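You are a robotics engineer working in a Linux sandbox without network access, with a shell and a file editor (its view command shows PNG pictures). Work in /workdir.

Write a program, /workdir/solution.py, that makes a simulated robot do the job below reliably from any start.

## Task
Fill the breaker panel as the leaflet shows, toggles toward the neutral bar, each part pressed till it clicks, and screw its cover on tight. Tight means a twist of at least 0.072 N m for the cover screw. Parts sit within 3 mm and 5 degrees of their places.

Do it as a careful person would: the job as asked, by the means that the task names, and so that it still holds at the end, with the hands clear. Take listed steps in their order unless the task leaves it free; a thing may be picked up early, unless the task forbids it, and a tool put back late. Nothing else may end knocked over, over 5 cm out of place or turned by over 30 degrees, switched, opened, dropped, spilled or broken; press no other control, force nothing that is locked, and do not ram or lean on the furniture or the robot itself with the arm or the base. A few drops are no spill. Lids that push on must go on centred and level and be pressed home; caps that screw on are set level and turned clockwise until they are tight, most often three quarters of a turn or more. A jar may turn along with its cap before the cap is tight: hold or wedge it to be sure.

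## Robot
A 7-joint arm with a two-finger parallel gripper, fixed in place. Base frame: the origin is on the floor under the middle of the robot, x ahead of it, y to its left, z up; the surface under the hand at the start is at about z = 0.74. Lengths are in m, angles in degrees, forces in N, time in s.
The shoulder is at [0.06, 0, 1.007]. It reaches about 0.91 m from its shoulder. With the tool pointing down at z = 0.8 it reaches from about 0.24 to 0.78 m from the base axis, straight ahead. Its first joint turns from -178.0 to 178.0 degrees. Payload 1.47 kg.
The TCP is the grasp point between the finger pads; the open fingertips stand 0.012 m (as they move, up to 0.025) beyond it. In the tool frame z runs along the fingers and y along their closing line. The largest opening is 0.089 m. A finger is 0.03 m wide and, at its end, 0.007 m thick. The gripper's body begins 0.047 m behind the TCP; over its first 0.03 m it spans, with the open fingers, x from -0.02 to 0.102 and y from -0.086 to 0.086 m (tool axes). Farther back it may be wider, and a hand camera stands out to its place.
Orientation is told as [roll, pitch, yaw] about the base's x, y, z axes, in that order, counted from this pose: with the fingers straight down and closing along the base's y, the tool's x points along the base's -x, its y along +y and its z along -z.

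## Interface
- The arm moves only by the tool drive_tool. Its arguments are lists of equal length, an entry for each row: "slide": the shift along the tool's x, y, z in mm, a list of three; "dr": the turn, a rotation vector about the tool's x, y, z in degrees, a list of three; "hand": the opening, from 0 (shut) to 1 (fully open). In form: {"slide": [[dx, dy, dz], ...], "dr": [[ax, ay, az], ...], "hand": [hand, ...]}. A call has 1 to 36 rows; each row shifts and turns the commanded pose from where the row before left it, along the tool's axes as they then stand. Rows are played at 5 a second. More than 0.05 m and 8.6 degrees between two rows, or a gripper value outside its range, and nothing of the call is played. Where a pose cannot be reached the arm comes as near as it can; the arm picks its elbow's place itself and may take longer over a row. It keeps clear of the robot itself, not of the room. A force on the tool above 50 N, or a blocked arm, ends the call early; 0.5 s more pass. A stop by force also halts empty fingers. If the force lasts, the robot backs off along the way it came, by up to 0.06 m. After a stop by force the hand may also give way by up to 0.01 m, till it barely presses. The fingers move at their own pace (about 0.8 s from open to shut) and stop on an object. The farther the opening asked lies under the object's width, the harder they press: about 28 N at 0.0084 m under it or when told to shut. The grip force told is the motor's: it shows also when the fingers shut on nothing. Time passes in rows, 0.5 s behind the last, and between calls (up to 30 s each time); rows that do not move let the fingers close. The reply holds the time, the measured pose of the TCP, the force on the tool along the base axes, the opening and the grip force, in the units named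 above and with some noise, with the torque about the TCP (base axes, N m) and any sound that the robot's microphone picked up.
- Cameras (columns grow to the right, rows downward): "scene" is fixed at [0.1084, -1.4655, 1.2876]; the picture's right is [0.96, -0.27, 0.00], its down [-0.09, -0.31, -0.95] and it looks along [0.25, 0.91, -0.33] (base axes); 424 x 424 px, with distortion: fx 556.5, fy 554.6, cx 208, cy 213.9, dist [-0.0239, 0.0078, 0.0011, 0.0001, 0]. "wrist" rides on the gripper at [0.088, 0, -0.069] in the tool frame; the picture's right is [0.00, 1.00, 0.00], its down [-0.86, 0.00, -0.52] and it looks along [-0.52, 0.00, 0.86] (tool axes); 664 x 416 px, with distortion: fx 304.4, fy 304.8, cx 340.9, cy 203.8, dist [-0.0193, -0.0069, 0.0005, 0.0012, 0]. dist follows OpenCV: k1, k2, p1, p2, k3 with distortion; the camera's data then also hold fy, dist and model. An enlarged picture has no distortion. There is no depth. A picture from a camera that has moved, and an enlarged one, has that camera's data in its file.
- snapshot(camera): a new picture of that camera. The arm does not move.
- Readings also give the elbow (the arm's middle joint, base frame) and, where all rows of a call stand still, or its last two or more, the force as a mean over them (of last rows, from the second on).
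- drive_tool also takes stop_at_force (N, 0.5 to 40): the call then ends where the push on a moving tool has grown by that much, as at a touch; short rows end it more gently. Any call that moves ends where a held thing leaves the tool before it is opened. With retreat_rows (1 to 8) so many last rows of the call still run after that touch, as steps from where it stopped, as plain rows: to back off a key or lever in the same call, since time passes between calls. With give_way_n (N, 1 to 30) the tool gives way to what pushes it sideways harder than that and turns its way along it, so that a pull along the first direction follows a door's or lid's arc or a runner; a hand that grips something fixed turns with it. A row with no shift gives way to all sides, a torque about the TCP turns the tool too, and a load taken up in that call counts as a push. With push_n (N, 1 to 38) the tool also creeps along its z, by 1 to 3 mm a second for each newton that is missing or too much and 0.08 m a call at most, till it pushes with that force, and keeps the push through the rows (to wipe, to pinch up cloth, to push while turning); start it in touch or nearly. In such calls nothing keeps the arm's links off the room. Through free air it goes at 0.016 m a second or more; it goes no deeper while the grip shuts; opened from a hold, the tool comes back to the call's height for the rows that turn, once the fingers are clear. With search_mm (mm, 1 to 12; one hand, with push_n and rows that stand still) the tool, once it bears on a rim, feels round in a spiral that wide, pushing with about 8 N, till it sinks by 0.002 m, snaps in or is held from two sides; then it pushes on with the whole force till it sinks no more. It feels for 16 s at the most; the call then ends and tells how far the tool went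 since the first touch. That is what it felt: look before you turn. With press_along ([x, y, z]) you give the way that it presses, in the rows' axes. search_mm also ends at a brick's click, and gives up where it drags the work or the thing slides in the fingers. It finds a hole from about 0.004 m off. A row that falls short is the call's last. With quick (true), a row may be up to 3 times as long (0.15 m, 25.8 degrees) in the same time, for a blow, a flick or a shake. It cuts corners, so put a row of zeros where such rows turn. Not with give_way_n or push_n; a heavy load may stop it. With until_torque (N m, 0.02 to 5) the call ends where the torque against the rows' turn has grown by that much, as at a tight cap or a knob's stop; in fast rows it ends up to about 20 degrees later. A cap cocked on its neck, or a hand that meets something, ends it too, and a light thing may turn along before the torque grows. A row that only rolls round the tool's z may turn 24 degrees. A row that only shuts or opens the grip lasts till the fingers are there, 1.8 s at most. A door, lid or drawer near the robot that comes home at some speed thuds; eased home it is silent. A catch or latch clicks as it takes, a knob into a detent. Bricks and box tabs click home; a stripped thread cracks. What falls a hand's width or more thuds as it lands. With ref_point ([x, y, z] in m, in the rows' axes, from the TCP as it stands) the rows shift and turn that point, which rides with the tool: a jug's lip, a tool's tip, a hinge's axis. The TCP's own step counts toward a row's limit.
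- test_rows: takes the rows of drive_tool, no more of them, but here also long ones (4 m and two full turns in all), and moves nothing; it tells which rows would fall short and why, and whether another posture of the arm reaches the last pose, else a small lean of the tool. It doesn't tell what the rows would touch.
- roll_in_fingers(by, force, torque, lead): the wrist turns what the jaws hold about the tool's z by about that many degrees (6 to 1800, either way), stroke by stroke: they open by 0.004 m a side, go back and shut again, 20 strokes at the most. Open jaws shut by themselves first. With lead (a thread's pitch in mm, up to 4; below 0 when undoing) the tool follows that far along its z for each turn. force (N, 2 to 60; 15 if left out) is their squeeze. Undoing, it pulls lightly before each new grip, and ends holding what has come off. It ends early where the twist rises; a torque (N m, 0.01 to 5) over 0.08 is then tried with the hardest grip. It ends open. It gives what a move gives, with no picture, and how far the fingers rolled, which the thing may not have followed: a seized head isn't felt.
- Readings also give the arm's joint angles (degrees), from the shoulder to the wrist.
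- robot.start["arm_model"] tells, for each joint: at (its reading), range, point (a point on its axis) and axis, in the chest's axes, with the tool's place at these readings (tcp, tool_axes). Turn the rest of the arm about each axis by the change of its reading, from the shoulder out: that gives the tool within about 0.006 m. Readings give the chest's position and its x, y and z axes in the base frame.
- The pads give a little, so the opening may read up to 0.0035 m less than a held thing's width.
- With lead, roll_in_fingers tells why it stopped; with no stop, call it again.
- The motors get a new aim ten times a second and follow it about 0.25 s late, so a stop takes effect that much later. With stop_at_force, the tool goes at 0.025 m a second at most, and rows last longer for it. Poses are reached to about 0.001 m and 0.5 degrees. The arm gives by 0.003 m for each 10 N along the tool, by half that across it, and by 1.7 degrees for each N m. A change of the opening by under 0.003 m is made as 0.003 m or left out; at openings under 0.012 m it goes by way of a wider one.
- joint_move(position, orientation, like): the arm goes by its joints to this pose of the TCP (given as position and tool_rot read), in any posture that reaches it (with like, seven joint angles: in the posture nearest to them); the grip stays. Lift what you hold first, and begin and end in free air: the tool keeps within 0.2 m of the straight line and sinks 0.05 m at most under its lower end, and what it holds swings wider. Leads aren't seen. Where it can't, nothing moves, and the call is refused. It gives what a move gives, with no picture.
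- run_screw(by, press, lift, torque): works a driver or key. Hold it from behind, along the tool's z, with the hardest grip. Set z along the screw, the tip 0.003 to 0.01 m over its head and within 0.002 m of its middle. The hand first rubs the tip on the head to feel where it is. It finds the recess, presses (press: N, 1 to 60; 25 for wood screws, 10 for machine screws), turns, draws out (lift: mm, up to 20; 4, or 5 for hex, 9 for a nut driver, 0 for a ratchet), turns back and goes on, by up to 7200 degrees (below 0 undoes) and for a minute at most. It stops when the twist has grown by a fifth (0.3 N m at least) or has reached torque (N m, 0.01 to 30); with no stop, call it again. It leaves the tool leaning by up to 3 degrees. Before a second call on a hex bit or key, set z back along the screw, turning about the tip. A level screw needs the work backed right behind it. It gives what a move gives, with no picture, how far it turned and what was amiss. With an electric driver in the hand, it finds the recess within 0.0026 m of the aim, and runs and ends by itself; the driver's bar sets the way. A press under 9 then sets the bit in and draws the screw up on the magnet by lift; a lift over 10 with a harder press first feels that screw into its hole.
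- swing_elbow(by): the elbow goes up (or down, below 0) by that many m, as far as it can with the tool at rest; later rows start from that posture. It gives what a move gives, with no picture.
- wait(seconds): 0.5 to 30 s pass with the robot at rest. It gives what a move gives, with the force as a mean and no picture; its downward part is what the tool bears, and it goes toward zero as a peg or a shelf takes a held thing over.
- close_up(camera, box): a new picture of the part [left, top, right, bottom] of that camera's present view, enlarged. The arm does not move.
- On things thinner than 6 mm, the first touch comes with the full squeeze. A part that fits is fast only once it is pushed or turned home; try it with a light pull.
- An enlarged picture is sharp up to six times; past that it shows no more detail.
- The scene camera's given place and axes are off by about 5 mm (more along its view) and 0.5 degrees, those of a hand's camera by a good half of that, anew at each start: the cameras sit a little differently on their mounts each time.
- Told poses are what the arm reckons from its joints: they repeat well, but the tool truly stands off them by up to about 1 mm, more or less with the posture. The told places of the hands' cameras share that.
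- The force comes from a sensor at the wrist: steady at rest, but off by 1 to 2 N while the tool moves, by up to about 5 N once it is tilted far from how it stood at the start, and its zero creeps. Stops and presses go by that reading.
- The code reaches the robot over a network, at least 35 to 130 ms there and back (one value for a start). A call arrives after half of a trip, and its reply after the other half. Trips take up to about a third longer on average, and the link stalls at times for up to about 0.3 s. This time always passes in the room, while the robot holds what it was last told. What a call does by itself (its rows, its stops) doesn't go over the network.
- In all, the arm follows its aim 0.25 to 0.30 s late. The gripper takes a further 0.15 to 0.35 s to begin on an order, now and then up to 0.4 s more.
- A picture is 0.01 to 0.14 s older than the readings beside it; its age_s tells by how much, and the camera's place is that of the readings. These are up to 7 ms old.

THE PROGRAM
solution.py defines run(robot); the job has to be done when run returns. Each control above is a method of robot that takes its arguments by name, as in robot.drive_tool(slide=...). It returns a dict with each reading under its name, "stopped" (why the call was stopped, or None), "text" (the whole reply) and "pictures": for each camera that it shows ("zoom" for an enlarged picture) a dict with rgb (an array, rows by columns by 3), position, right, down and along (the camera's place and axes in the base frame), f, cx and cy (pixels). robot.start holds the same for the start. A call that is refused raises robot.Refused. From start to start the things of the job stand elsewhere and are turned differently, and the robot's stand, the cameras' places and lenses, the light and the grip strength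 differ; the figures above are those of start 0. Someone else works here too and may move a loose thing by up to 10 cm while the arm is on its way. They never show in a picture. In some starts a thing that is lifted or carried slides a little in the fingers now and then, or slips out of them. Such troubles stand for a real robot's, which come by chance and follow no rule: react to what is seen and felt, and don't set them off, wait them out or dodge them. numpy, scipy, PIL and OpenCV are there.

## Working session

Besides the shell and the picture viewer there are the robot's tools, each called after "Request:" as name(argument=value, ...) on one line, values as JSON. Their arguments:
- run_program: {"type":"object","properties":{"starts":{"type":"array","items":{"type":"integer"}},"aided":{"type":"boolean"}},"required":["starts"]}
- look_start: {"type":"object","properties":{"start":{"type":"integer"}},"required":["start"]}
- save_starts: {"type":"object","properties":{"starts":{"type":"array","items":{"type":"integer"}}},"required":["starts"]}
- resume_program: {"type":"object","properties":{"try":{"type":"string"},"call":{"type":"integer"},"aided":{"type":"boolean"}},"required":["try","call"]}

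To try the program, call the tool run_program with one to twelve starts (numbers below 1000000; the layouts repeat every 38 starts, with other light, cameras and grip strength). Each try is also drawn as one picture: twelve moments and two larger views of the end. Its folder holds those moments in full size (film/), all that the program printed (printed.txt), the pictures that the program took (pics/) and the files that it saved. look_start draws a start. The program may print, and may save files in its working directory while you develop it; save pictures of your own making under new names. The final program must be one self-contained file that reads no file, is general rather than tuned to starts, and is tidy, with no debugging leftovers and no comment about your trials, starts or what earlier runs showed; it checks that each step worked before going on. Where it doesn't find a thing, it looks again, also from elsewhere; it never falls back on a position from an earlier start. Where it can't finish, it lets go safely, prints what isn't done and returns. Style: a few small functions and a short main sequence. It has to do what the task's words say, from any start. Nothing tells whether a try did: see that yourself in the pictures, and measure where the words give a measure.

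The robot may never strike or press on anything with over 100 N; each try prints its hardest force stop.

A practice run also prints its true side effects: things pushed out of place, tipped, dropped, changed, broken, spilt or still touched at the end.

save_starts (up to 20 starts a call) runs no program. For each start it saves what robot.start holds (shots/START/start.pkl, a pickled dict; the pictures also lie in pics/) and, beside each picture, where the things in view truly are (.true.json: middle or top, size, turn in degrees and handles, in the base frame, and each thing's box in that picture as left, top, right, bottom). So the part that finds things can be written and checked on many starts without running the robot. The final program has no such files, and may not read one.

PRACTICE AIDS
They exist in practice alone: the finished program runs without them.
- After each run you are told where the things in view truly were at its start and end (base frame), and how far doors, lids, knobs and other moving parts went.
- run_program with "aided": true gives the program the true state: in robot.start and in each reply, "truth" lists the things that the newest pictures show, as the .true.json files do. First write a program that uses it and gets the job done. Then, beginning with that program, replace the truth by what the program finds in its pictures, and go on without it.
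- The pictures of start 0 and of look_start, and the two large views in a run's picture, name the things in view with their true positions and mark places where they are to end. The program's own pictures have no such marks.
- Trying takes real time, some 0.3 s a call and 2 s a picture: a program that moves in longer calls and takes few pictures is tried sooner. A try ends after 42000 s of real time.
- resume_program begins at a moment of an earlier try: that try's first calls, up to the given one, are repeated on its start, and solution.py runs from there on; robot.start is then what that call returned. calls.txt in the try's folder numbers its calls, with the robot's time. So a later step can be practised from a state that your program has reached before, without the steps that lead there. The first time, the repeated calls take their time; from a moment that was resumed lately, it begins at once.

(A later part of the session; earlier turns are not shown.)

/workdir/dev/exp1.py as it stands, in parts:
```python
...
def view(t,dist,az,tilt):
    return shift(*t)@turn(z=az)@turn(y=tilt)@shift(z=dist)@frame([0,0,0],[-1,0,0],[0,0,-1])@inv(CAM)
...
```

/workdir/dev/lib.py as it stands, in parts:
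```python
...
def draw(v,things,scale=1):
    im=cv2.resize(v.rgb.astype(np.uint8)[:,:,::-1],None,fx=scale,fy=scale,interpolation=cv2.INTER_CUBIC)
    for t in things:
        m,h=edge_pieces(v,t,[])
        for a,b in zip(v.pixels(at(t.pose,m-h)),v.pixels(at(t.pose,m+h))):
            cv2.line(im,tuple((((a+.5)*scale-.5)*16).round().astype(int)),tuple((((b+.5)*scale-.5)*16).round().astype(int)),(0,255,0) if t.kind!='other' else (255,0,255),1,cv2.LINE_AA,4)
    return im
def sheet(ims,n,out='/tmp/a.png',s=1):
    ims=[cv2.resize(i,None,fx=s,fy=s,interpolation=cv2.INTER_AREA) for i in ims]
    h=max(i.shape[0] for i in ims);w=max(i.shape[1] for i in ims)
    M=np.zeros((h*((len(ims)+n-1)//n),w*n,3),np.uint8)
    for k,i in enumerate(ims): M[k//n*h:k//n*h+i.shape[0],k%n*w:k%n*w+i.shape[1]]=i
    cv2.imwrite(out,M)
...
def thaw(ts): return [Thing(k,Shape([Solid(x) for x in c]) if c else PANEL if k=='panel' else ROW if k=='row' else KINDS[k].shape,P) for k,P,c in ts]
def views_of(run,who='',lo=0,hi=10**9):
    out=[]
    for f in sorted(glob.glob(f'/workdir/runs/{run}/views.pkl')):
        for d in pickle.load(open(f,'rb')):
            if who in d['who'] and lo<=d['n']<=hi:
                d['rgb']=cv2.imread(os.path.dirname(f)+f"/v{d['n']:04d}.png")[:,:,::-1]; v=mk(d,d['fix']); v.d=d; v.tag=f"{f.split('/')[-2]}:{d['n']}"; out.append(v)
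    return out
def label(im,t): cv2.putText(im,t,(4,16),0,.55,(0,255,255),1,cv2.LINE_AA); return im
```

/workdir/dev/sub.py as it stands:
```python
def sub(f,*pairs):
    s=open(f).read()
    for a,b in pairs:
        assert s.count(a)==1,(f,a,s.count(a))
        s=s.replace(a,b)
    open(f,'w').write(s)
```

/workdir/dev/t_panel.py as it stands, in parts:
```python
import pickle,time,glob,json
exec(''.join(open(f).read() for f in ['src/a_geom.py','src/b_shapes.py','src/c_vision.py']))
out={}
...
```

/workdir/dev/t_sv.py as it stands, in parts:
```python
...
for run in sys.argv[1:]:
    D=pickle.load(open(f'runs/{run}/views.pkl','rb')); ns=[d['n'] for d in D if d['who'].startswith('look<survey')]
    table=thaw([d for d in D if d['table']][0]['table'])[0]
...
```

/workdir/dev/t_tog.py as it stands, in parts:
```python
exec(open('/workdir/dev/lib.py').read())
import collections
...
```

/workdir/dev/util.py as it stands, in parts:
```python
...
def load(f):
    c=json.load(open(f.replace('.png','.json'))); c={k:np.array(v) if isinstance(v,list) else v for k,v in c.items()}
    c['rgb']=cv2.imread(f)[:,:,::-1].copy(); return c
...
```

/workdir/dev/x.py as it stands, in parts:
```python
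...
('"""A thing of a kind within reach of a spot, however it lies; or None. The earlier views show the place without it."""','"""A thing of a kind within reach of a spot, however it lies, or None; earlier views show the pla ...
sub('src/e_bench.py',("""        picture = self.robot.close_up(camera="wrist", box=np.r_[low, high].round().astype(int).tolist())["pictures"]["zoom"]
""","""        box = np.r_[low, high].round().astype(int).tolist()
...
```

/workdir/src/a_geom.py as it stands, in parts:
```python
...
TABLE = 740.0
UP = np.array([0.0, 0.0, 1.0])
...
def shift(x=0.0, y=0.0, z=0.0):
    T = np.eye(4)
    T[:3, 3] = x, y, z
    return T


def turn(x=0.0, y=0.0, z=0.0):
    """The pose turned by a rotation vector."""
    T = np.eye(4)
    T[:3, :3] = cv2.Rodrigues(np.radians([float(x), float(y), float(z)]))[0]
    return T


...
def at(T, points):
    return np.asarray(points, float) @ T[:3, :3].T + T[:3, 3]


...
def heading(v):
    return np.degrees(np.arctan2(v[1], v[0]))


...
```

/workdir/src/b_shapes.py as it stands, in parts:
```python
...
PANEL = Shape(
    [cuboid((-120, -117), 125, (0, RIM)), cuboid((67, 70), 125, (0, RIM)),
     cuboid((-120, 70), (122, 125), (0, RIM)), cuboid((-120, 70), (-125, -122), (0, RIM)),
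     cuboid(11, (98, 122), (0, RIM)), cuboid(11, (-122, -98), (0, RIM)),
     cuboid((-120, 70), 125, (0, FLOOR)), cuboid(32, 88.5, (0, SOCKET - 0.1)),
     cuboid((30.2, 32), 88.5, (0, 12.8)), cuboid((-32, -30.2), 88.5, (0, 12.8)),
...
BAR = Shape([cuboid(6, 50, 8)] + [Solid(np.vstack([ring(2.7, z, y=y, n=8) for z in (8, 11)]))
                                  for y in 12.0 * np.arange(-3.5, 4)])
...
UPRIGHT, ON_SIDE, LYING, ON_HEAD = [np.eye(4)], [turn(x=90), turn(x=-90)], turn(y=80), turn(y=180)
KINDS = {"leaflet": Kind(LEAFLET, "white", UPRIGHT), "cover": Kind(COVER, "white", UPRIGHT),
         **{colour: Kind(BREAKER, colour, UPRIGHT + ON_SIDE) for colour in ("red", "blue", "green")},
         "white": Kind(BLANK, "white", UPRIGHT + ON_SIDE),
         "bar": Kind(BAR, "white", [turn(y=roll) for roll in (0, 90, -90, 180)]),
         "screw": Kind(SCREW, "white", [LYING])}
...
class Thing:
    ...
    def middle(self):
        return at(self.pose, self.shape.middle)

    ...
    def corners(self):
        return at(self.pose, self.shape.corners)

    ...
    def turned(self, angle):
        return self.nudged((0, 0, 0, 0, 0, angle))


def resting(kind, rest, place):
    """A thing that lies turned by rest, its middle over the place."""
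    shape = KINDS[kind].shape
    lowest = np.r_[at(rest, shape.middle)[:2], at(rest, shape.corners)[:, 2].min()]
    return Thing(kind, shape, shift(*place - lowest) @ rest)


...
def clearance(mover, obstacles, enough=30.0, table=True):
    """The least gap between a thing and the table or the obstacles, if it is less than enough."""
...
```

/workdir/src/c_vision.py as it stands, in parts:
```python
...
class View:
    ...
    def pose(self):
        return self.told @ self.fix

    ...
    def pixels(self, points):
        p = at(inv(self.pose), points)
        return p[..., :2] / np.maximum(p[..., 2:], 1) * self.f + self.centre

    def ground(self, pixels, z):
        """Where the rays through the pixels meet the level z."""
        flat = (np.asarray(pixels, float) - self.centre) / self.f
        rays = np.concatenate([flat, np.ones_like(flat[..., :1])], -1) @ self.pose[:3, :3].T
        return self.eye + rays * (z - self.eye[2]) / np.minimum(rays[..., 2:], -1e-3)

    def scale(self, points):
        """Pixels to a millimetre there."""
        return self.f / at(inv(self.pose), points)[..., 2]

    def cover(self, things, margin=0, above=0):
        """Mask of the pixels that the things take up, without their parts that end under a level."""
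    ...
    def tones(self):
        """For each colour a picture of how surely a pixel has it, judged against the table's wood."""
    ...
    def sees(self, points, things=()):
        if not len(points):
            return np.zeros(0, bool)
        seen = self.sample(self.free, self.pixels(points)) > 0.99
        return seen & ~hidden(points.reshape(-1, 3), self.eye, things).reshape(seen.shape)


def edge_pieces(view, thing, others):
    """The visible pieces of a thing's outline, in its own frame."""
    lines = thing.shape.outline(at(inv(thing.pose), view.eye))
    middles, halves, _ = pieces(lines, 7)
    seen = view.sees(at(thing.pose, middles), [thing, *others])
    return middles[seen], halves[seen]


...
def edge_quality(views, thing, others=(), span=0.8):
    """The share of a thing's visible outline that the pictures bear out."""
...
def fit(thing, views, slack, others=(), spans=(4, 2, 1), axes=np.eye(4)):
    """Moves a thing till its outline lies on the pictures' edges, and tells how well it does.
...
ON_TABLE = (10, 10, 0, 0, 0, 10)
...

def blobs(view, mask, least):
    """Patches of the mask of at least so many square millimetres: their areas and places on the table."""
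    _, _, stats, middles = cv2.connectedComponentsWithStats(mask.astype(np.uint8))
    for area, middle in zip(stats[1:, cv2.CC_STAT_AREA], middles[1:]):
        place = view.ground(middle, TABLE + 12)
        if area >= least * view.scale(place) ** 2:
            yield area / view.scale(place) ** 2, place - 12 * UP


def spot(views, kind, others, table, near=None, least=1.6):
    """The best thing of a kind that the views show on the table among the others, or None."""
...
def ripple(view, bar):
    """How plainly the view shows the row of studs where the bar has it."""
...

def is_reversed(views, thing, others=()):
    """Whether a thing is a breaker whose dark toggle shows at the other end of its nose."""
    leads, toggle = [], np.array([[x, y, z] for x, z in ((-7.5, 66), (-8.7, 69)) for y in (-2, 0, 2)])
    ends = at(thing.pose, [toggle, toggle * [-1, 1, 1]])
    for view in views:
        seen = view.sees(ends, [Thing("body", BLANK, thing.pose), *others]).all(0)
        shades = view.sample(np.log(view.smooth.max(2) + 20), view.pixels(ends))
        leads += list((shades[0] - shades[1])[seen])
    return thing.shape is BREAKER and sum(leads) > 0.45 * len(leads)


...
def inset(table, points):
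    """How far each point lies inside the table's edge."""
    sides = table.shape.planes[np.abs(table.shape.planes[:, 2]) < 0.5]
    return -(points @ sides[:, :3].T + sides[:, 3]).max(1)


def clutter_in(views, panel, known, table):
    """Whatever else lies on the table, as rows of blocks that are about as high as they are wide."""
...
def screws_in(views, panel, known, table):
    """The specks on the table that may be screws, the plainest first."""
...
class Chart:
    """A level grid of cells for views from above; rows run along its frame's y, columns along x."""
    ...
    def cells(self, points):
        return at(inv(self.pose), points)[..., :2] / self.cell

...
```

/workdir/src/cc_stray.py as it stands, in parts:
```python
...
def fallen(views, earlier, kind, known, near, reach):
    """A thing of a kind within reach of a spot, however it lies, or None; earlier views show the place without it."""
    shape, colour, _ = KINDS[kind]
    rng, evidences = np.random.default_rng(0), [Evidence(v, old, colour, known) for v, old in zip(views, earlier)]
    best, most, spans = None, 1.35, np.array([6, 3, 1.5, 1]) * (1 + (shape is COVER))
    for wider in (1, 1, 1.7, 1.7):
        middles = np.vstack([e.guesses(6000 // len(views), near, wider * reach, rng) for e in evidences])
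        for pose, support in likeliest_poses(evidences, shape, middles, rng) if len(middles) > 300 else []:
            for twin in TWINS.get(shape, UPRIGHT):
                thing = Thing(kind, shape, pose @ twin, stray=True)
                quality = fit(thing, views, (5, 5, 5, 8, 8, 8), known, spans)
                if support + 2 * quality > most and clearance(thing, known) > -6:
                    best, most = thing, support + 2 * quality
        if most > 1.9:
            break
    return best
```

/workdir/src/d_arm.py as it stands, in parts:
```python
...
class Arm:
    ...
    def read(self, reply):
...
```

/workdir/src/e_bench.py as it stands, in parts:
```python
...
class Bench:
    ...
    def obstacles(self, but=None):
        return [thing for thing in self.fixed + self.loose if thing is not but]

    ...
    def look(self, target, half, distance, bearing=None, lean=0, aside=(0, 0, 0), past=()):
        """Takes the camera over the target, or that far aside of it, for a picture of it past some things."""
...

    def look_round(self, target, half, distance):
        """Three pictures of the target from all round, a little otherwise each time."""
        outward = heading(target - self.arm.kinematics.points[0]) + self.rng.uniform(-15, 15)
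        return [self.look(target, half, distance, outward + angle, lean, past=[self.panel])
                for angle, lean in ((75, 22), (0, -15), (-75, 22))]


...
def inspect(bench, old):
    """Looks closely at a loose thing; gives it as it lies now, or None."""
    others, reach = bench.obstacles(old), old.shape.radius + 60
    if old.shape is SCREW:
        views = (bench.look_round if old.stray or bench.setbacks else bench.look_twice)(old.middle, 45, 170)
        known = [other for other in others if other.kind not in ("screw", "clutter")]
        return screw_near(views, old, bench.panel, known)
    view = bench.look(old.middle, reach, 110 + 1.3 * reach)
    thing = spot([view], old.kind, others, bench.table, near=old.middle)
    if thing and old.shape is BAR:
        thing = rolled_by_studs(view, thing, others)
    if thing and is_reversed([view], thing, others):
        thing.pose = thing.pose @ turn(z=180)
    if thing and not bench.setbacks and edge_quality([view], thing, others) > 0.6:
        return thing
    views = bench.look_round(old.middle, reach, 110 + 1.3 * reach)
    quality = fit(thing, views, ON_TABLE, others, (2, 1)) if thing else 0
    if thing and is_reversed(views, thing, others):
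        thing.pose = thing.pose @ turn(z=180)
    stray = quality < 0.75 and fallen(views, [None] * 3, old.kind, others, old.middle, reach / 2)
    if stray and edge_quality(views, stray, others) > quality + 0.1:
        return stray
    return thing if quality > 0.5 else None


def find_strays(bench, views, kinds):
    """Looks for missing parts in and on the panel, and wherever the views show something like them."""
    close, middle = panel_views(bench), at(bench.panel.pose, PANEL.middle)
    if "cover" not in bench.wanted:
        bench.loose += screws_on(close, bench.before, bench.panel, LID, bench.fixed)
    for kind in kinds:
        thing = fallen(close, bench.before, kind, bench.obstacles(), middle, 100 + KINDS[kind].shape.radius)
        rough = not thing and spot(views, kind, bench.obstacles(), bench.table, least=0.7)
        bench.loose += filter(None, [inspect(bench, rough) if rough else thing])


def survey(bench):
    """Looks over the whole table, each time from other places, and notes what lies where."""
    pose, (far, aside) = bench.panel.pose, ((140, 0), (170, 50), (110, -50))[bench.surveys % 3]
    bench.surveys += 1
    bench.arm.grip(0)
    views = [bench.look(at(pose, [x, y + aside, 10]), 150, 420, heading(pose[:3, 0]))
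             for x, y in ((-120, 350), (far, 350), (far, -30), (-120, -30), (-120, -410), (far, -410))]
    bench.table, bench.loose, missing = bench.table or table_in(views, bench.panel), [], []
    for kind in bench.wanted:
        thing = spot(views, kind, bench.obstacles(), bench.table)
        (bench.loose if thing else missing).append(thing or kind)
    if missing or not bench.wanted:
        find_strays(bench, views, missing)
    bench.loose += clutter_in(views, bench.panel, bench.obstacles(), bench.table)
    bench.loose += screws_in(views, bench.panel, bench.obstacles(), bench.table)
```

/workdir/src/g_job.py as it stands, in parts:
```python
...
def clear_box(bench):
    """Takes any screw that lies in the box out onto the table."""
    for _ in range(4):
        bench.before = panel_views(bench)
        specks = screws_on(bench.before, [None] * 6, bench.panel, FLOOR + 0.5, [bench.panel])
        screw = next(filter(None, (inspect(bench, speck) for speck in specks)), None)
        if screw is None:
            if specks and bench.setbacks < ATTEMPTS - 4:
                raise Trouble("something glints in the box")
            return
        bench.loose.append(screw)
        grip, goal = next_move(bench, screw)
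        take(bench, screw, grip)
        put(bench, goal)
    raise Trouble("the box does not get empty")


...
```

```bash
cd /workdir && cat > dev/t_fa.py <<'EOF'
exec(open('/workdir/dev/lib.py').read())
import re
src=open('/workdir/src/cc_stray.py').read().replace("best, most = thing, support + 2 * quality","best, most = thing, support + 2 * quality; best.note=(support,quality,clearance(thing,known),sum(len(edge_pieces(v,thing,known)[0]) for v in views))")
exec(src)
for arg in sys.argv[1:]:
    run,n,kind=arg.split(':'); n=int(n)
    D=pickle.load(open(f'runs/{run}/views.pkl','rb')); ds=[d for d in D if d['n']<=n]
    if 'look_round' in ds[-1]['who']:
        vs=views_of(run,'',ds[-3]['n'],n); early=[None]*3; known=thaw(vs[0].d['things']); known=[t for t in known if t.kind!=kind]
        c=np.mean([v.ground(v.size/2,TABLE+10) for v in vs],0); near,reach=c,(KINDS[kind].shape.radius+60)/2
    else:
        vs=views_of(run,'',ds[-6]['n'],n); known=thaw(vs[0].d['things']); b=[d['n'] for d in ds if 'panel_views' in d['who'] and 'find_strays' not in d['who']][-6:]
        early=views_of(run,'panel_views',b[0],b[-1]); near,reach=at(known[1].pose,PANEL.middle),100+KINDS[kind].shape.radius
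    t0=time.time(); t=fallen(vs,early,kind,known,near,reach)
    print(arg,len(vs),t and (t.middle.round().tolist(),np.round(t.note,2).tolist()),round(time.time()-t0),flush=True)
EOF
python3 dev/t_fa.py 052_start64:152:bar 052_start64:185:bar 052_start64:288:bar 052_start64:356:bar 052_start60:81:bar 047_start42:44:red 052_start62:404:red > /tmp/o1 2>&1 &
python3 dev/t_fa.py  052_start59:333:white 051_start95:238:green 051_start92:52:bar 051_start27:95:bar 051_start22:316:bar 049_start91:278:red 049_start85:303:green 048_start53:365:green 048_start48:44:blue 048_start47:44:blue 046_start54:94:bar 046_start84:44:blue > /tmp/o2 2>&1; wait; cat /tmp/o1 /tmp/o2
```

```text
052_start64:152:bar 6 ([407.0, -135.0, 841.0], [0.01, 1.0, 16.93, 10.0]) 12
052_start64:185:bar 6 ([404.0, -158.0, 832.0], [0.01, 1.0, 17.24, 7.0]) 13
052_start64:288:bar 6 ([349.0, -40.0, 826.0], [0.02, 1.0, 30.0, 8.0]) 11
052_start64:356:bar 6 ([643.0, 91.0, 835.0], [0.0, 0.85, 30.0, 6.0]) 45
052_start60:81:bar 6 ([764.0, 243.0, 830.0], [0.01, 1.0, 30.0, 13.0]) 10
047_start42:44:red 6 None 29
052_start62:404:red 6 ([476.0, -36.0, 779.0], [0.53, 0.76, -0.53, 931.0]) 9
052_start59:333:white 6 ([380.0, 430.0, 783.0], [0.53, 0.76, -0.1, 831.0]) 8
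051_start95:238:green 3 ([488.0, -404.0, 763.0], [0.59, 0.87, 1.38, 478.0]) 5
051_start92:52:bar 3 ([274.0, 717.0, 744.0], [0.39, 0.7, -3.59, 404.0]) 31
051_start27:95:bar 3 ([447.0, 527.0, 746.0], [0.79, 0.74, -1.32, 422.0]) 8
051_start22:316:bar 3 ([712.0, 420.0, 747.0], [0.47, 0.8, -0.54, 478.0]) 8
049_start91:278:red 6 ([543.0, -97.0, 779.0], [0.54, 0.83, 0.2, 822.0]) 9
049_start85:303:green 6 ([565.0, -44.0, 764.0], [0.55, 0.85, -0.9, 928.0]) 11
048_start53:365:green 6 ([530.0, -46.0, 787.0], [0.42, 0.57, -0.7, 789.0]) 33
048_start48:44:blue 6 ([289.0, 43.0, 752.0], [0.04, 0.8, -0.77, 371.0]) 35
048_start47:44:blue 6 ([329.0, -80.0, 752.0], [0.11, 0.86, -1.12, 290.0]) 25
046_start54:94:bar 3 ([500.0, 593.0, 749.0], [1.11, 0.51, -1.47, 561.0]) 6
046_start84:44:blue 6 ([315.0, -42.0, 794.0], [0.03, 0.68, 10.52, 30.0]) 31
```

```bash
cd /workdir && cat > /tmp/p.py <<'EOF'
import sys; sys.path.insert(0,'dev')
from sub import sub
sub('src/cc_stray.py',
('''                if support + 2 * quality > most and clearance(thing, known) > -6:
''','''                if support + 2 * quality > most and -6 < clearance(thing, known) < 5 + 50 * support:
'''))
sub('src/c_vision.py',
('''def blobs(view, mask, least):
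    """Patches of the mask of at least so many square millimetres: their areas and places on the table."""
    _, _, stats, middles = cv2.connectedComponentsWithStats(mask.astype(np.uint8))
    for area, middle in zip(stats[1:, cv2.CC_STAT_AREA], middles[1:]):
        place = view.ground(middle, TABLE + 12)
        if area >= least * view.scale(place) ** 2:
            yield area / view.scale(place) ** 2, place - 12 * UP
''','''def blobs(view, mask, least, height=12):
    """Patches of the mask of at least so many square millimetres at a height: their areas and places on the table."""
    _, _, stats, middles = cv2.connectedComponentsWithStats(mask.astype(np.uint8))
    for area, middle in zip(stats[1:, cv2.CC_STAT_AREA], middles[1:]):
        place = view.ground(middle, TABLE + height)
        if area >= least * view.scale(place) ** 2:
            yield area / view.scale(place) ** 2, place - height * UP
'''),
('''def is_reversed(views''','''def standing_bar(views, others):
    """A bar that stands on its end, or None. Only its top shows bright; its sides mirror the table."""
    seeds = [place for view in views
             for area, place in blobs(view, (view.tones["white"] > 0.5) & ~view.cover(others, 2), 110, 100) if area < 400]
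    bars = [resting("bar", turn(z=angle) @ ON_SIDE[0], place) for place in seeds for angle in range(0, 180, 30)]
    qualities = [fit(bar, views, ON_TABLE, others) for bar in bars]
    if max(qualities, default=0) < 0.6:
        return None
    bar = bars[np.argmax(qualities)]
    return max(bar, bar.turned(180), key=lambda way: sum(ripple(view, way) for view in views))


def is_reversed(views'''))
EOF
python3 /tmp/p.py
cat > dev/t_sb.py <<'EOF'
exec(open('/workdir/dev/lib.py').read())
run='052_start64'
V=views_of(run,'look<survey',127); ims=[]
for k in range(0,len(V),6):
    views=V[k:k+6]; known=[t for t in thaw(views[0].d['things']) if t.kind not in('bar','clutter','screw')]
    known=[t for t in thaw(views_of(run,'take',122,122)[0].d['things']) if t.kind not in('bar','clutter','screw')]
    t0=time.time()
    seeds=[(round(a),p.round().tolist()[:2]) for view in views for a,p in blobs(view,(view.tones["white"]>0.5)&~view.cover(known,2),80,100)]
    b=standing_bar(views,known)
    print(views[0].tag,seeds,b and (b.middle.round(1),round(heading(b.pose[:3,2])),edge_quality(views,b,known),[[round(ripple(v,w),3) for v in views if v.sees(b.middle[None])[0]] for w in (b,b.turned(180))]),round(time.time()-t0,1),flush=True)
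EOF
python3 dev/t_sb.py
```

```text
052_start64:129 [(980, [297.0, 492.0]), (1091, [297.0, 398.0]), (974, [296.0, 151.0]), (243, [655.0, 195.0]), (191, [556.0, 174.0]), (4546, [309.0, 79.0]), (4240, [311.0, -184.0]), (166, [295.0, -236.0]), (172, [297.0, -366.0]), (406, [297.0, -395.0]), (1452, [296.0, -524.0]), (286, [298.0, -634.0]), (248, [644.0, -402.0])] None 5.1
052_start64:162 [(1138, [297.0, 535.0]), (934, [297.0, 441.0]), (727, [297.0, 194.0]), (249, [655.0, 195.0]), (106, [767.0, 158.0]), (4499, [310.0, 123.0]), (4442, [311.0, -135.0]), (343, [296.0, -193.0]), (234, [297.0, -351.0]), (188, [297.0, -331.0]), (1756, [296.0, -486.0]), (261, [650.0, -391.0])] (array([655. , 193.2, 790. ]), 76, np.float32(0.2579627), [[np.float64(0.028), np.float64(0.333)], [np.float64(0.041), np.float64(0.091)]]) 3.8
052_start64:197 [(770, [296.0, 448.0]), (1330, [296.0, 354.0]), (1200, [296.0, 110.0]), (239, [655.0, 195.0]), (107, [543.0, 160.0]), (164, [525.0, -190.0]), (3841, [273.0, 22.0]), (232, [293.0, -109.0]), (1789, [330.0, -678.0]), (169, [297.0, -400.0]), (553, [297.0, -435.0]), (1224, [296.0, -565.0]), (235, [637.0, -413.0])] (array([655.2, 193.4, 790. ]), 67, np.float32(0.19541685), [[np.float64(0.033)], [np.float64(0.011)]]) 2.8
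052_start64:231 [(991, [296.0, 492.0]), (1107, [296.0, 398.0]), (894, [297.0, 152.0]), (244, [655.0, 194.0]), (267, [556.0, 178.0]), (4615, [309.0, 80.0]), (4213, [311.0, -184.0]), (160, [295.0, -237.0]), (182, [297.0, -367.0]), (384, [297.0, -394.0]), (1435, [296.0, -525.0]), (276, [298.0, -633.0]), (244, [644.0, -402.0])] None 3.5
052_start64:265 [(1181, [297.0, 534.0]), (969, [297.0, 440.0]), (743, [297.0, 194.0]), (248, [655.0, 195.0]), (124, [767.0, 159.0]), (4756, [309.0, 124.0]), (4598, [310.0, -137.0]), (325, [296.0, -193.0]), (216, [297.0, -331.0]), (186, [298.0, -351.0]), (1789, [296.0, -486.0]), (260, [650.0, -391.0])] (array([654.9, 193.4, 790. ]), 75, np.float32(0.26724637), [[np.float64(0.026), np.float64(0.32)], [np.float64(0.039), np.float64(0.089)]]) 3.1
052_start64:299 [(707, [297.0, 449.0]), (1203, [297.0, 354.0]), (1050, [297.0, 110.0]), (240, [655.0, 194.0]), (177, [526.0, -189.0]), (3811, [273.0, 22.0]), (241, [292.0, -109.0]), (1783, [331.0, -678.0]), (193, [297.0, -402.0]), (594, [297.0, -437.0]), (1219, [297.0, -563.0]), (234, [638.0, -412.0])] (array([654.6, 193.1, 790. ]), 67, np.float32(0.19928847), [[np.float64(0.032)], [np.float64(0.012)]]) 2.5
052_start64:333 [(911, [297.0, 492.0]), (1038, [297.0, 399.0]), (889, [297.0, 153.0]), (243, [655.0, 195.0]), (260, [556.0, 179.0]), (4601, [309.0, 79.0]), (4312, [311.0, -185.0]), (163, [296.0, -235.0]), (166, [298.0, -365.0]), (401, [297.0, -393.0]), (1557, [296.0, -525.0]), (291, [298.0, -633.0]), (253, [644.0, -402.0])] None 3.0
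052_start64:365 [(1180, [297.0, 534.0]), (957, [297.0, 440.0]), (703, [297.0, 194.0]), (246, [655.0, 195.0]), (89, [767.0, 158.0]), (4457, [310.0, 125.0]), (4515, [310.0, -136.0]), (327, [296.0, -193.0]), (204, [297.0, -331.0]), (199, [298.0, -352.0]), (1680, [297.0, -485.0]), (268, [650.0, -391.0])] (array([655.8, 195.8, 790. ]), 77, np.float32(0.38561454), [[np.float64(0.023), np.float64(0.144)], [np.float64(0.035), np.float64(0.061)]]) 2.6
052_start64:404 [(821, [296.0, 448.0]), (1326, [296.0, 354.0]), (1153, [296.0, 110.0]), (240, [655.0, 194.0]), (124, [545.0, 159.0]), (179, [526.0, -189.0]), (3878, [274.0, 22.0]), (235, [293.0, -109.0]), (1762, [330.0, -678.0]), (203, [296.0, -402.0]), (599, [297.0, -437.0]), (1216, [296.0, -565.0]), (228, [638.0, -413.0])] (array([655. , 193.3, 790. ]), 68, np.float32(0.22692928), [[np.float64(0.032)], [np.float64(0.012)]]) 3.1
052_start64:438 [(950, [297.0, 490.0]), (1045, [297.0, 398.0]), (868, [297.0, 153.0]), (245, [655.0, 195.0]), (182, [557.0, 173.0]), (4559, [308.0, 80.0]), (4294, [310.0, -185.0]), (154, [295.0, -236.0]), (177, [297.0, -367.0]), (371, [297.0, -394.0]), (1417, [296.0, -524.0]), (277, [297.0, -634.0]), (253, [644.0, -402.0])] None 3.5
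052_start64:472 [(1166, [296.0, 535.0]), (970, [297.0, 441.0]), (710, [297.0, 194.0]), (80, [297.0, 342.0]), (248, [655.0, 195.0]), (98, [768.0, 159.0]), (4616, [310.0, 123.0]), (4566, [310.0, -136.0]), (359, [296.0, -193.0]), (416, [297.0, -341.0]), (1785, [296.0, -485.0]), (262, [650.0, -391.0])] None 2.0
```

```bash
cd /workdir && cat > dev/t_sb2.py <<'EOF'
exec(open('/workdir/dev/lib.py').read())
run='052_start64'
V=views_of(run,'look<survey',127); ims=[]
known=[t for t in thaw(views_of(run,'take',122,122)[0].d['things']) if t.kind not in('bar','clutter','screw')]
for k in range(0,18,6):
    views=V[k:k+6]
    bars=[resting("bar", turn(z=a) @ ON_SIDE[0], np.array([655,195,740.])) for a in range(0,360,30)]
    q=[fit(b,views,ON_TABLE,known) for b in bars]; print([(round(heading(b.pose[:3,2])),round(float(x),2)) for b,x in zip(bars,q)])
    b=bars[np.argmax(q)]
    for v in views:
        if v.sees(b.middle[None])[0]:
            c=v.pixels(b.middle).astype(int); 
            for th in ([],[b]):
                im=draw(v,th,2); im=cv2.getRectSubPix(im,(330,330),tuple(map(float,c*2))); ims.append(label(im,v.tag[-3:]+' %.2f'%edge_quality([v],b,known)))
sheet(ims,4)
EOF
python3 dev/t_sb2.py
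```

```text
[(-94, 0.54), (-54, 0.56), (-56, 0.5), (-38, 0.42), (5, 0.43), (68, 0.34), (93, 0.35), (109, 0.31), (158, 0.35), (160, 0.35), (-157, 0.4), (-108, 0.72)]
[(-104, 0.61), (-55, 0.41), (-49, 0.28), (-12, 0.39), (19, 0.33), (73, 0.39), (74, 0.35), (113, 0.3), (147, 0.36), (175, 0.4), (-155, 0.62), (-107, 0.72)]
[(-113, 0.7), (-43, 0.5), (-44, 0.5), (-11, 0.39), (17, 0.43), (66, 0.41), (93, 0.41), (123, 0.38), (140, 0.3), (-166, 0.32), (-164, 0.29), (-117, 0.63)]
```

View /tmp/a.png

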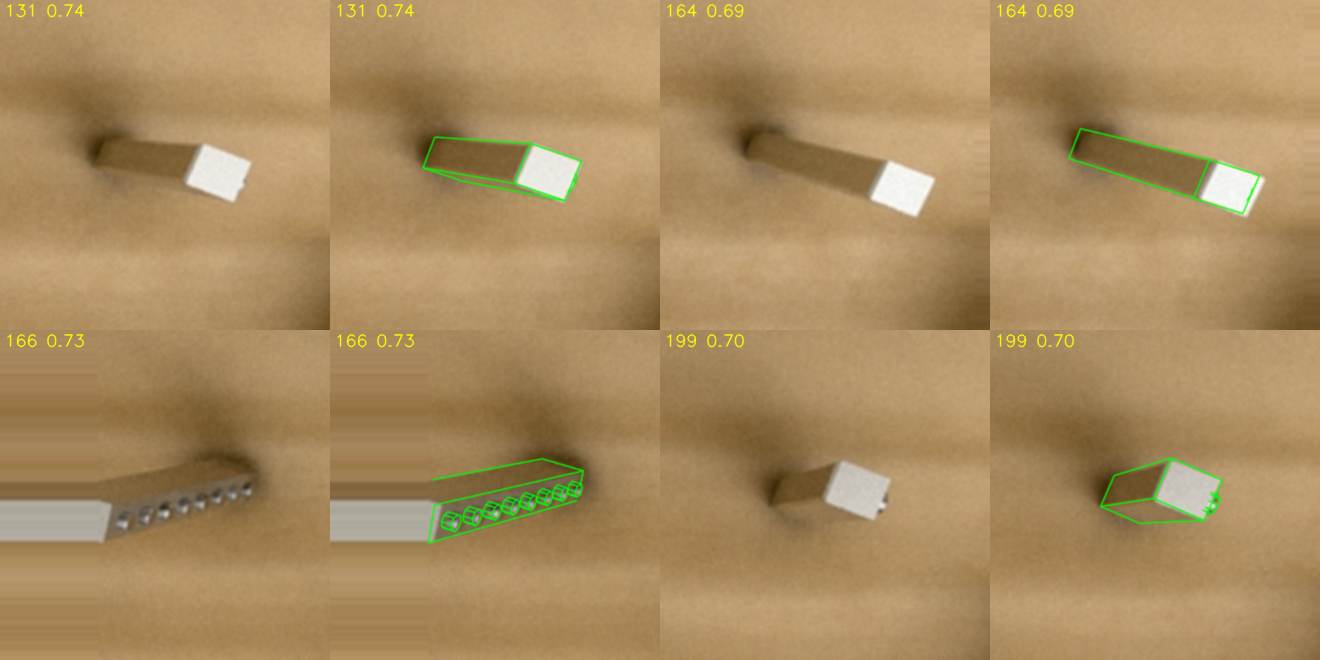

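```bash
cd /workdir && cat > /tmp/p.py <<'EOF'
import sys; sys.path.insert(0,'dev')
from sub import sub
s=open('src/c_vision.py').read()
a=s.index('def standing_bar'); b=s.index('def is_reversed')
s=s[:a]+'''def standing_bar(views, others, table):
    """A bar that stands on its end, or None. Only its top shows bright; its sides mirror the table."""
    tops = [place for view in views
            for area, place in blobs(view, (view.tones["white"] > 0.5) & ~view.cover(others, 2), 130, 100)
            if area < 380 and inset(table, place[None])[0] > 0]
    bars = [resting("bar", turn(z=angle) @ ON_SIDE[0], place) for place in tops for angle in range(0, 360, 15)]
    qualities = [fit(bar, views, ON_TABLE, others) for bar in bars]
    return bars[np.argmax(qualities)] if max(qualities, default=0) > 0.62 else None


'''+s[b:]
open('src/c_vision.py','w').write(s)
sub('src/e_bench.py',
('''    view = bench.look(old.middle, reach, 110 + 1.3 * reach)
    thing = spot(''','''    if old.shape is BAR and abs(old.pose[2, 1]) > 0.99:
        return standing_bar(bench.look_round(old.middle, reach, 110 + 1.3 * reach), others, bench.table)
    view = bench.look(old.middle, reach, 110 + 1.3 * reach)
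    thing = spot('''),
('''        thing = spot(views, kind, bench.obstacles(), bench.table)
''','''        thing = spot(views, kind, bench.obstacles(), bench.table)
        if kind == "bar" and not thing:
            thing = standing_bar(views, bench.obstacles(), bench.table)
'''))
EOF
python3 /tmp/p.py
cat > dev/t_sb.py <<'EOF'
exec(open('/workdir/dev/lib.py').read())
run='052_start64'
V=views_of(run,'look<survey',127); ims=[]
d=views_of(run,'take',122,122)[0].d; table=thaw(d['table'])[0]
known=[t for t in thaw(d['things']) if t.kind not in('bar','clutter','screw')]
for k in range(0,len(V),6):
    views=V[k:k+6]; t0=time.time()
    b=standing_bar(views,known,table)
    print(views[0].tag,b and (b.middle.round(1),round(heading(b.pose[:3,2])),edge_quality(views,b,known)),round(time.time()-t0,1),flush=True)
# false positives: first surveys of other runs with the bar masked
for run in sorted(glob.glob('runs/052*'))+sorted(glob.glob('runs/051*')):
    run=run[5:]; D=pickle.load(open(f'runs/{run}/views.pkl','rb')); ns=[d['n'] for d in D if d['who'].startswith('look<survey')]
    d=[d for d in D if d['n']>ns[5] and d['table'] and 'find_strays' not in d['who']][0]; table=thaw(d['table'])[0]; known=[t for t in thaw(d['things']) if t.kind not in('clutter','screw')]
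    views=views_of(run,'look<survey',0,ns[5]); t0=time.time(); b=standing_bar(views,known,table)
    print(run,b and (b.middle.round(1),edge_quality(views,b,known)),round(time.time()-t0,1),flush=True)
EOF
python3 dev/t_sb.py
```

```text
052_start64:129 (array([654.7, 193.5, 790. ]), -110, np.float32(0.7361639)) 11.3
052_start64:162 (array([655. , 193.2, 790. ]), -104, np.float32(0.7268294)) 11.2
052_start64:197 (array([655.2, 193.4, 790. ]), -113, np.float32(0.6964592)) 10.7
052_start64:231 (array([655.2, 193. , 790. ]), -109, np.float32(0.64504826)) 12.4
052_start64:265 (array([654.9, 193.4, 790. ]), -106, np.float32(0.7319492)) 10.3
052_start64:299 (array([654.5, 192.9, 790. ]), -113, np.float32(0.7082635)) 10.3
052_start64:333 (array([654.7, 193.1, 790. ]), -108, np.float32(0.7043481)) 13.1
052_start64:365 (array([654.9, 193.3, 790. ]), -106, np.float32(0.7280283)) 10.1
052_start64:404 (array([655. , 193.3, 790. ]), -112, np.float32(0.7012228)) 13.3
052_start64:438 (array([654.7, 193.3, 790. ]), -111, np.float32(0.69782615)) 13.5
052_start64:472 (array([655.2, 194.3, 790. ]), -107, np.float32(0.7506661)) 7.2
052_start115 (array([791.2, 126.8, 790. ]), np.float32(0.7124971)) 7.0
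052_start121 None 9.3
052_start123 None 8.6
052_start130 None 8.7
052_start133 (array([ 623.9, -344.6,  790. ]), np.float32(0.6408964)) 6.1
052_start58 None 7.5
052_start59 None 8.0
052_start60 None 7.9
052_start62 None 18.9
052_start64 None 17.9
051_start20 None 17.9
051_start21 None 10.1
051_start22 None 13.2
051_start23 None 13.5
051_start24 None 12.7
051_start25 (array([ 604.5, -420.7,  790. ]), np.float32(0.7061898)) 11.4
051_start26 None 5.4
051_start27 None 7.4
051_start92 None 12.8
051_start95 (array([ 620.2, -344. ,  790. ]), np.float32(0.7290954)) 16.4
```

```bash
cd /workdir && cat > /tmp/p.py <<'EOF'
import sys; sys.path.insert(0,'dev')
from sub import sub
sub('src/e_bench.py',
('''        if kind == "bar" and not thing:
            thing = standing_bar(views, bench.obstacles(), bench.table)
''',''),
('''        rough = not thing and spot(views, kind, bench.obstacles(), bench.table, least=0.7)
        bench.loose += filter(None, [inspect(bench, rough) if rough else thing])
''','''        if kind == "bar" and not thing:
            thing = inspect(bench, standing_bar(views, bench.obstacles(), bench.table))
        thing = thing or inspect(bench, spot(views, kind, bench.obstacles(), bench.table, least=0.7))
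        bench.loose += filter(None, [thing])
'''),
('''    """Looks closely at a loose thing; gives it as it lies now, or None."""
''','''    """Looks closely at a loose thing, if there is one; gives it as it lies now, or None."""
    if old is None:
        return None
'''))
EOF
python3 /tmp/p.py; grep -v '^  ' runs/052_start123/log.txt | sed -n '/STEP set_screw/,$p' | grep -v "fit \|glide" | cut -c1-250 | head -60
cat > dev/t_cl.py <<'EOF'
exec(open('/workdir/dev/lib.py').read())
ims=[]
for arg in sys.argv[1:]:
    run,k=arg.split(':'); k=int(k)
    D=pickle.load(open(f'runs/{run}/views.pkl','rb')); ns=[d['n'] for d in D if d['who'].startswith('look<survey')]
    ns=ns[6*k:6*k+6]; d=[d for d in D if d['n']>ns[5] and d['table'] and 'find_strays' not in d['who']][0]
    table=thaw(d['table'])[0]; known=[t for t in thaw(d['things']) if t.kind not in('clutter','screw')]; panel=known[1]
    views=views_of(run,'look<survey',ns[0],ns[5])
    cl=list(clutter_in(views,panel,known,table)); sc=screws_in(views,panel,known+cl,table)
    print(arg,[(t.middle[:2].round().tolist(),len(t.shape.solids),[round(np.ptp(s.corners[:,0])) for s in t.shape.solids]) for t in cl],[s.middle[:2].round().tolist() for s in sc])
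    chart=Chart(shift(z=4)@panel.pose,(-300,300),(-620,-150),0.9); im=chart.draw(views,lambda v:v.rgb)[0].astype(np.uint8)[:,:,::-1].copy()
    for t in cl:
        for s in t.shape.solids: cv2.polylines(im,[cv2.convexHull(chart.cells(at(t.pose,s.corners)).astype(np.int32))],True,(255,0,255))
    for s in sc: cv2.circle(im,tuple(chart.cells(s.middle).astype(int).tolist()),14,(0,255,0))
    ims.append(label(im,arg))
sheet(ims,2)
EOF
python3 dev/t_cl.py 052_start123:0 052_start123:3 052_start123:4 052_start123:5
```

```text
[377 774.9] STEP set_screw 109.0
[394 797.5] screw_near [-178.91, -171.12, 5.0] 0.17 0.8899999856948853
[394 797.5] locate screw [353.1, -195.9, 743.0] up [-1.0, 0.0, 0.2] 
[394 797.5] next_move screw [353.0, -196.0, 743.0] w 9 play 5 flaw 0.48 slant 0.0 -> 0.0 [430.0, -280.0, 744.0] cpu 1.26
[410 833.1] screw_near [-111.39, -245.14, 5.8] 0.17 0.9100000262260437
[410 833.1] locate screw [430.5, -279.6, 743.8] up [-1.0, 0.0, 0.2] 
[410 833.1] next_move screw [430.0, -280.0, 744.0] w 9 play 12.0 flaw 0.0 slant 0.0 cpu 0.01
[433 877.3] STEP set_screw -109.0
[446 896.0] locate TROUBLE no screw part is in sight
[472 935.1] screws_on []
[472 935.1] survey [('clutter', 517, -416), ('clutter', 601, -286), ('clutter', 647, -217)] cpu 7.74
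[472 935.1] locate TROUBLE no screw part is in sight
[498 976.4] screws_on []
[498 976.4] survey [('clutter', 525, -415), ('clutter', 603, -288), ('screw', 672, -226), ('screw', 661, -231)] cpu 5.93
[504 989.7] screw_near [130.92, -198.57, 5.0] 0.17 0.8899999856948853
[504 989.7] locate screw [660.9, -230.1, 743.0] up [-1.0, 0.0, 0.2] 
[504 989.7] swept cpu 0.0
[504 989.7] next_move TROUBLE the screw part could not be gripped where it lay
[532 1039.1] screws_on []
[532 1039.1] survey [('clutter', 517, -415), ('clutter', 604, -287), ('clutter', 648, -218)] cpu 6.54
[532 1039.1] locate TROUBLE no screw part is in sight
[558 1079.4] screws_on []
[558 1079.4] survey [('clutter', 516, -414), ('clutter', 601, -287), ('clutter', 649, -218)] cpu 6.12
[558 1079.4] locate TROUBLE no screw part is in sight
[584 1119.7] screws_on []
[584 1119.7] survey [('clutter', 525, -415), ('clutter', 602, -288), ('clutter', 649, -218)] cpu 5.02
[584 1119.7] locate TROUBLE no screw part is in sight
[610 1158.3] screws_on []
[610 1158.3] survey [('clutter', 525, -416), ('clutter', 602, -288), ('clutter', 650, -215)] cpu 5.37
[610 1158.3] locate TROUBLE no screw part is in sight
[636 1196.8] screws_on []
[636 1196.8] survey [('clutter', 516, -416), ('clutter', 601, -288), ('clutter', 649, -217)] cpu 6.63
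[636 1196.8] locate TROUBLE no screw part is in sight
[662 1238.2] screws_on []
[662 1238.2] survey [('clutter', 517, -415), ('clutter', 601, -289), ('clutter', 649, -217)] cpu 7.47
[662 1238.2] locate TROUBLE no screw part is in sight
[688 1281.5] screws_on []
[688 1281.5] survey [('clutter', 525, -415), ('clutter', 602, -288), ('screw', 673, -228), ('screw', 661, -231)] cpu 6.81
[694 1297.1] screw_near [130.91, -198.26, 5.0] 0.17 0.800000011920929
[694 1297.1] locate screw [660.9, -230.0, 743.0] up [-1.0, 0.0, 0.2] 
[694 1297.1] swept cpu 0.0
[694 1297.1] next_move TROUBLE the screw part could not be gripped where it lay
[722 1344.9] screws_on []
[722 1344.9] survey [('clutter', 525, -416), ('clutter', 602, -287), ('clutter', 648, -217)] cpu 7.51
[722 1344.9] locate TROUBLE no screw part is in sight
[748 1387.0] screws_on []
[748 1387.0] survey [('clutter', 525, -415), ('clutter', 602, -289), ('clutter', 651, -218)] cpu 5.5
[748 1387.0] locate TROUBLE no screw part is in sight
[774 1427.1] screws_on []
[774 1427.1] survey [('clutter', 518, -414), ('clutter', 600, -287), ('screw', 673, -228), ('screw', 661, -229)] cpu 6.28
[780 1442.0] screw_near [130.23, -198.36, 5.0] 0.17 0.8700000047683716
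[780 1442.0] locate screw [660.2, -230.1, 743.0] up [-1.0, 0.0, 0.2] 
[780 1442.0] swept cpu 0.0
[780 1442.0] next_move TROUBLE the screw part could not be gripped where it lay
[808 1489.2] screws_on []
[808 1489.2] survey [('clutter', 516, -416), ('clutter', 601, -286), ('clutter', 650, -216)] cpu 6.49
[808 1489.2] locate TROUBLE no screw part is in sight
[809 1494.6] END
052_start123:0 [([525.0, -415.0], 5, [37, 37, 37, 37, 34]), ([602.0, -288.0], 11, [47, 48, 43, 38, 34, 39, 30, 28, 27, 26, 21]), ([650.0, -216.0], 3, [24, 23, 24])] [[354.0, -193.0]]
052_start123:3 [([517.0, -415.0], 5, [35, 36, 37, 35, 32]), ([604.0, -287.0], 11, [53, 43, 44, 44, 36, 41, 30, 28, 27, 24, 21]), ([648.0, -218.0], 3, [28, 29, 27])] []
052_start123:4 [([516.0, -414.0], 5, [35, 35, 38, 35, 25]), ([601.0, -287.0], 11, [44, 47, 47, 41, 34, 41, 31, 29, 28, 26, 22]), ([649.0, -218.0], 4, [19, 25, 39, 13])] []
052_start123:5 [([525.0, -415.0], 5, [37, 38, 38, 38, 32]), ([602.0, -288.0], 11, [43, 43, 46, 42, 41, 40, 30, 28, 27, 23, 21]), ([649.0, -218.0], 3, [26, 28, 27])] []
```

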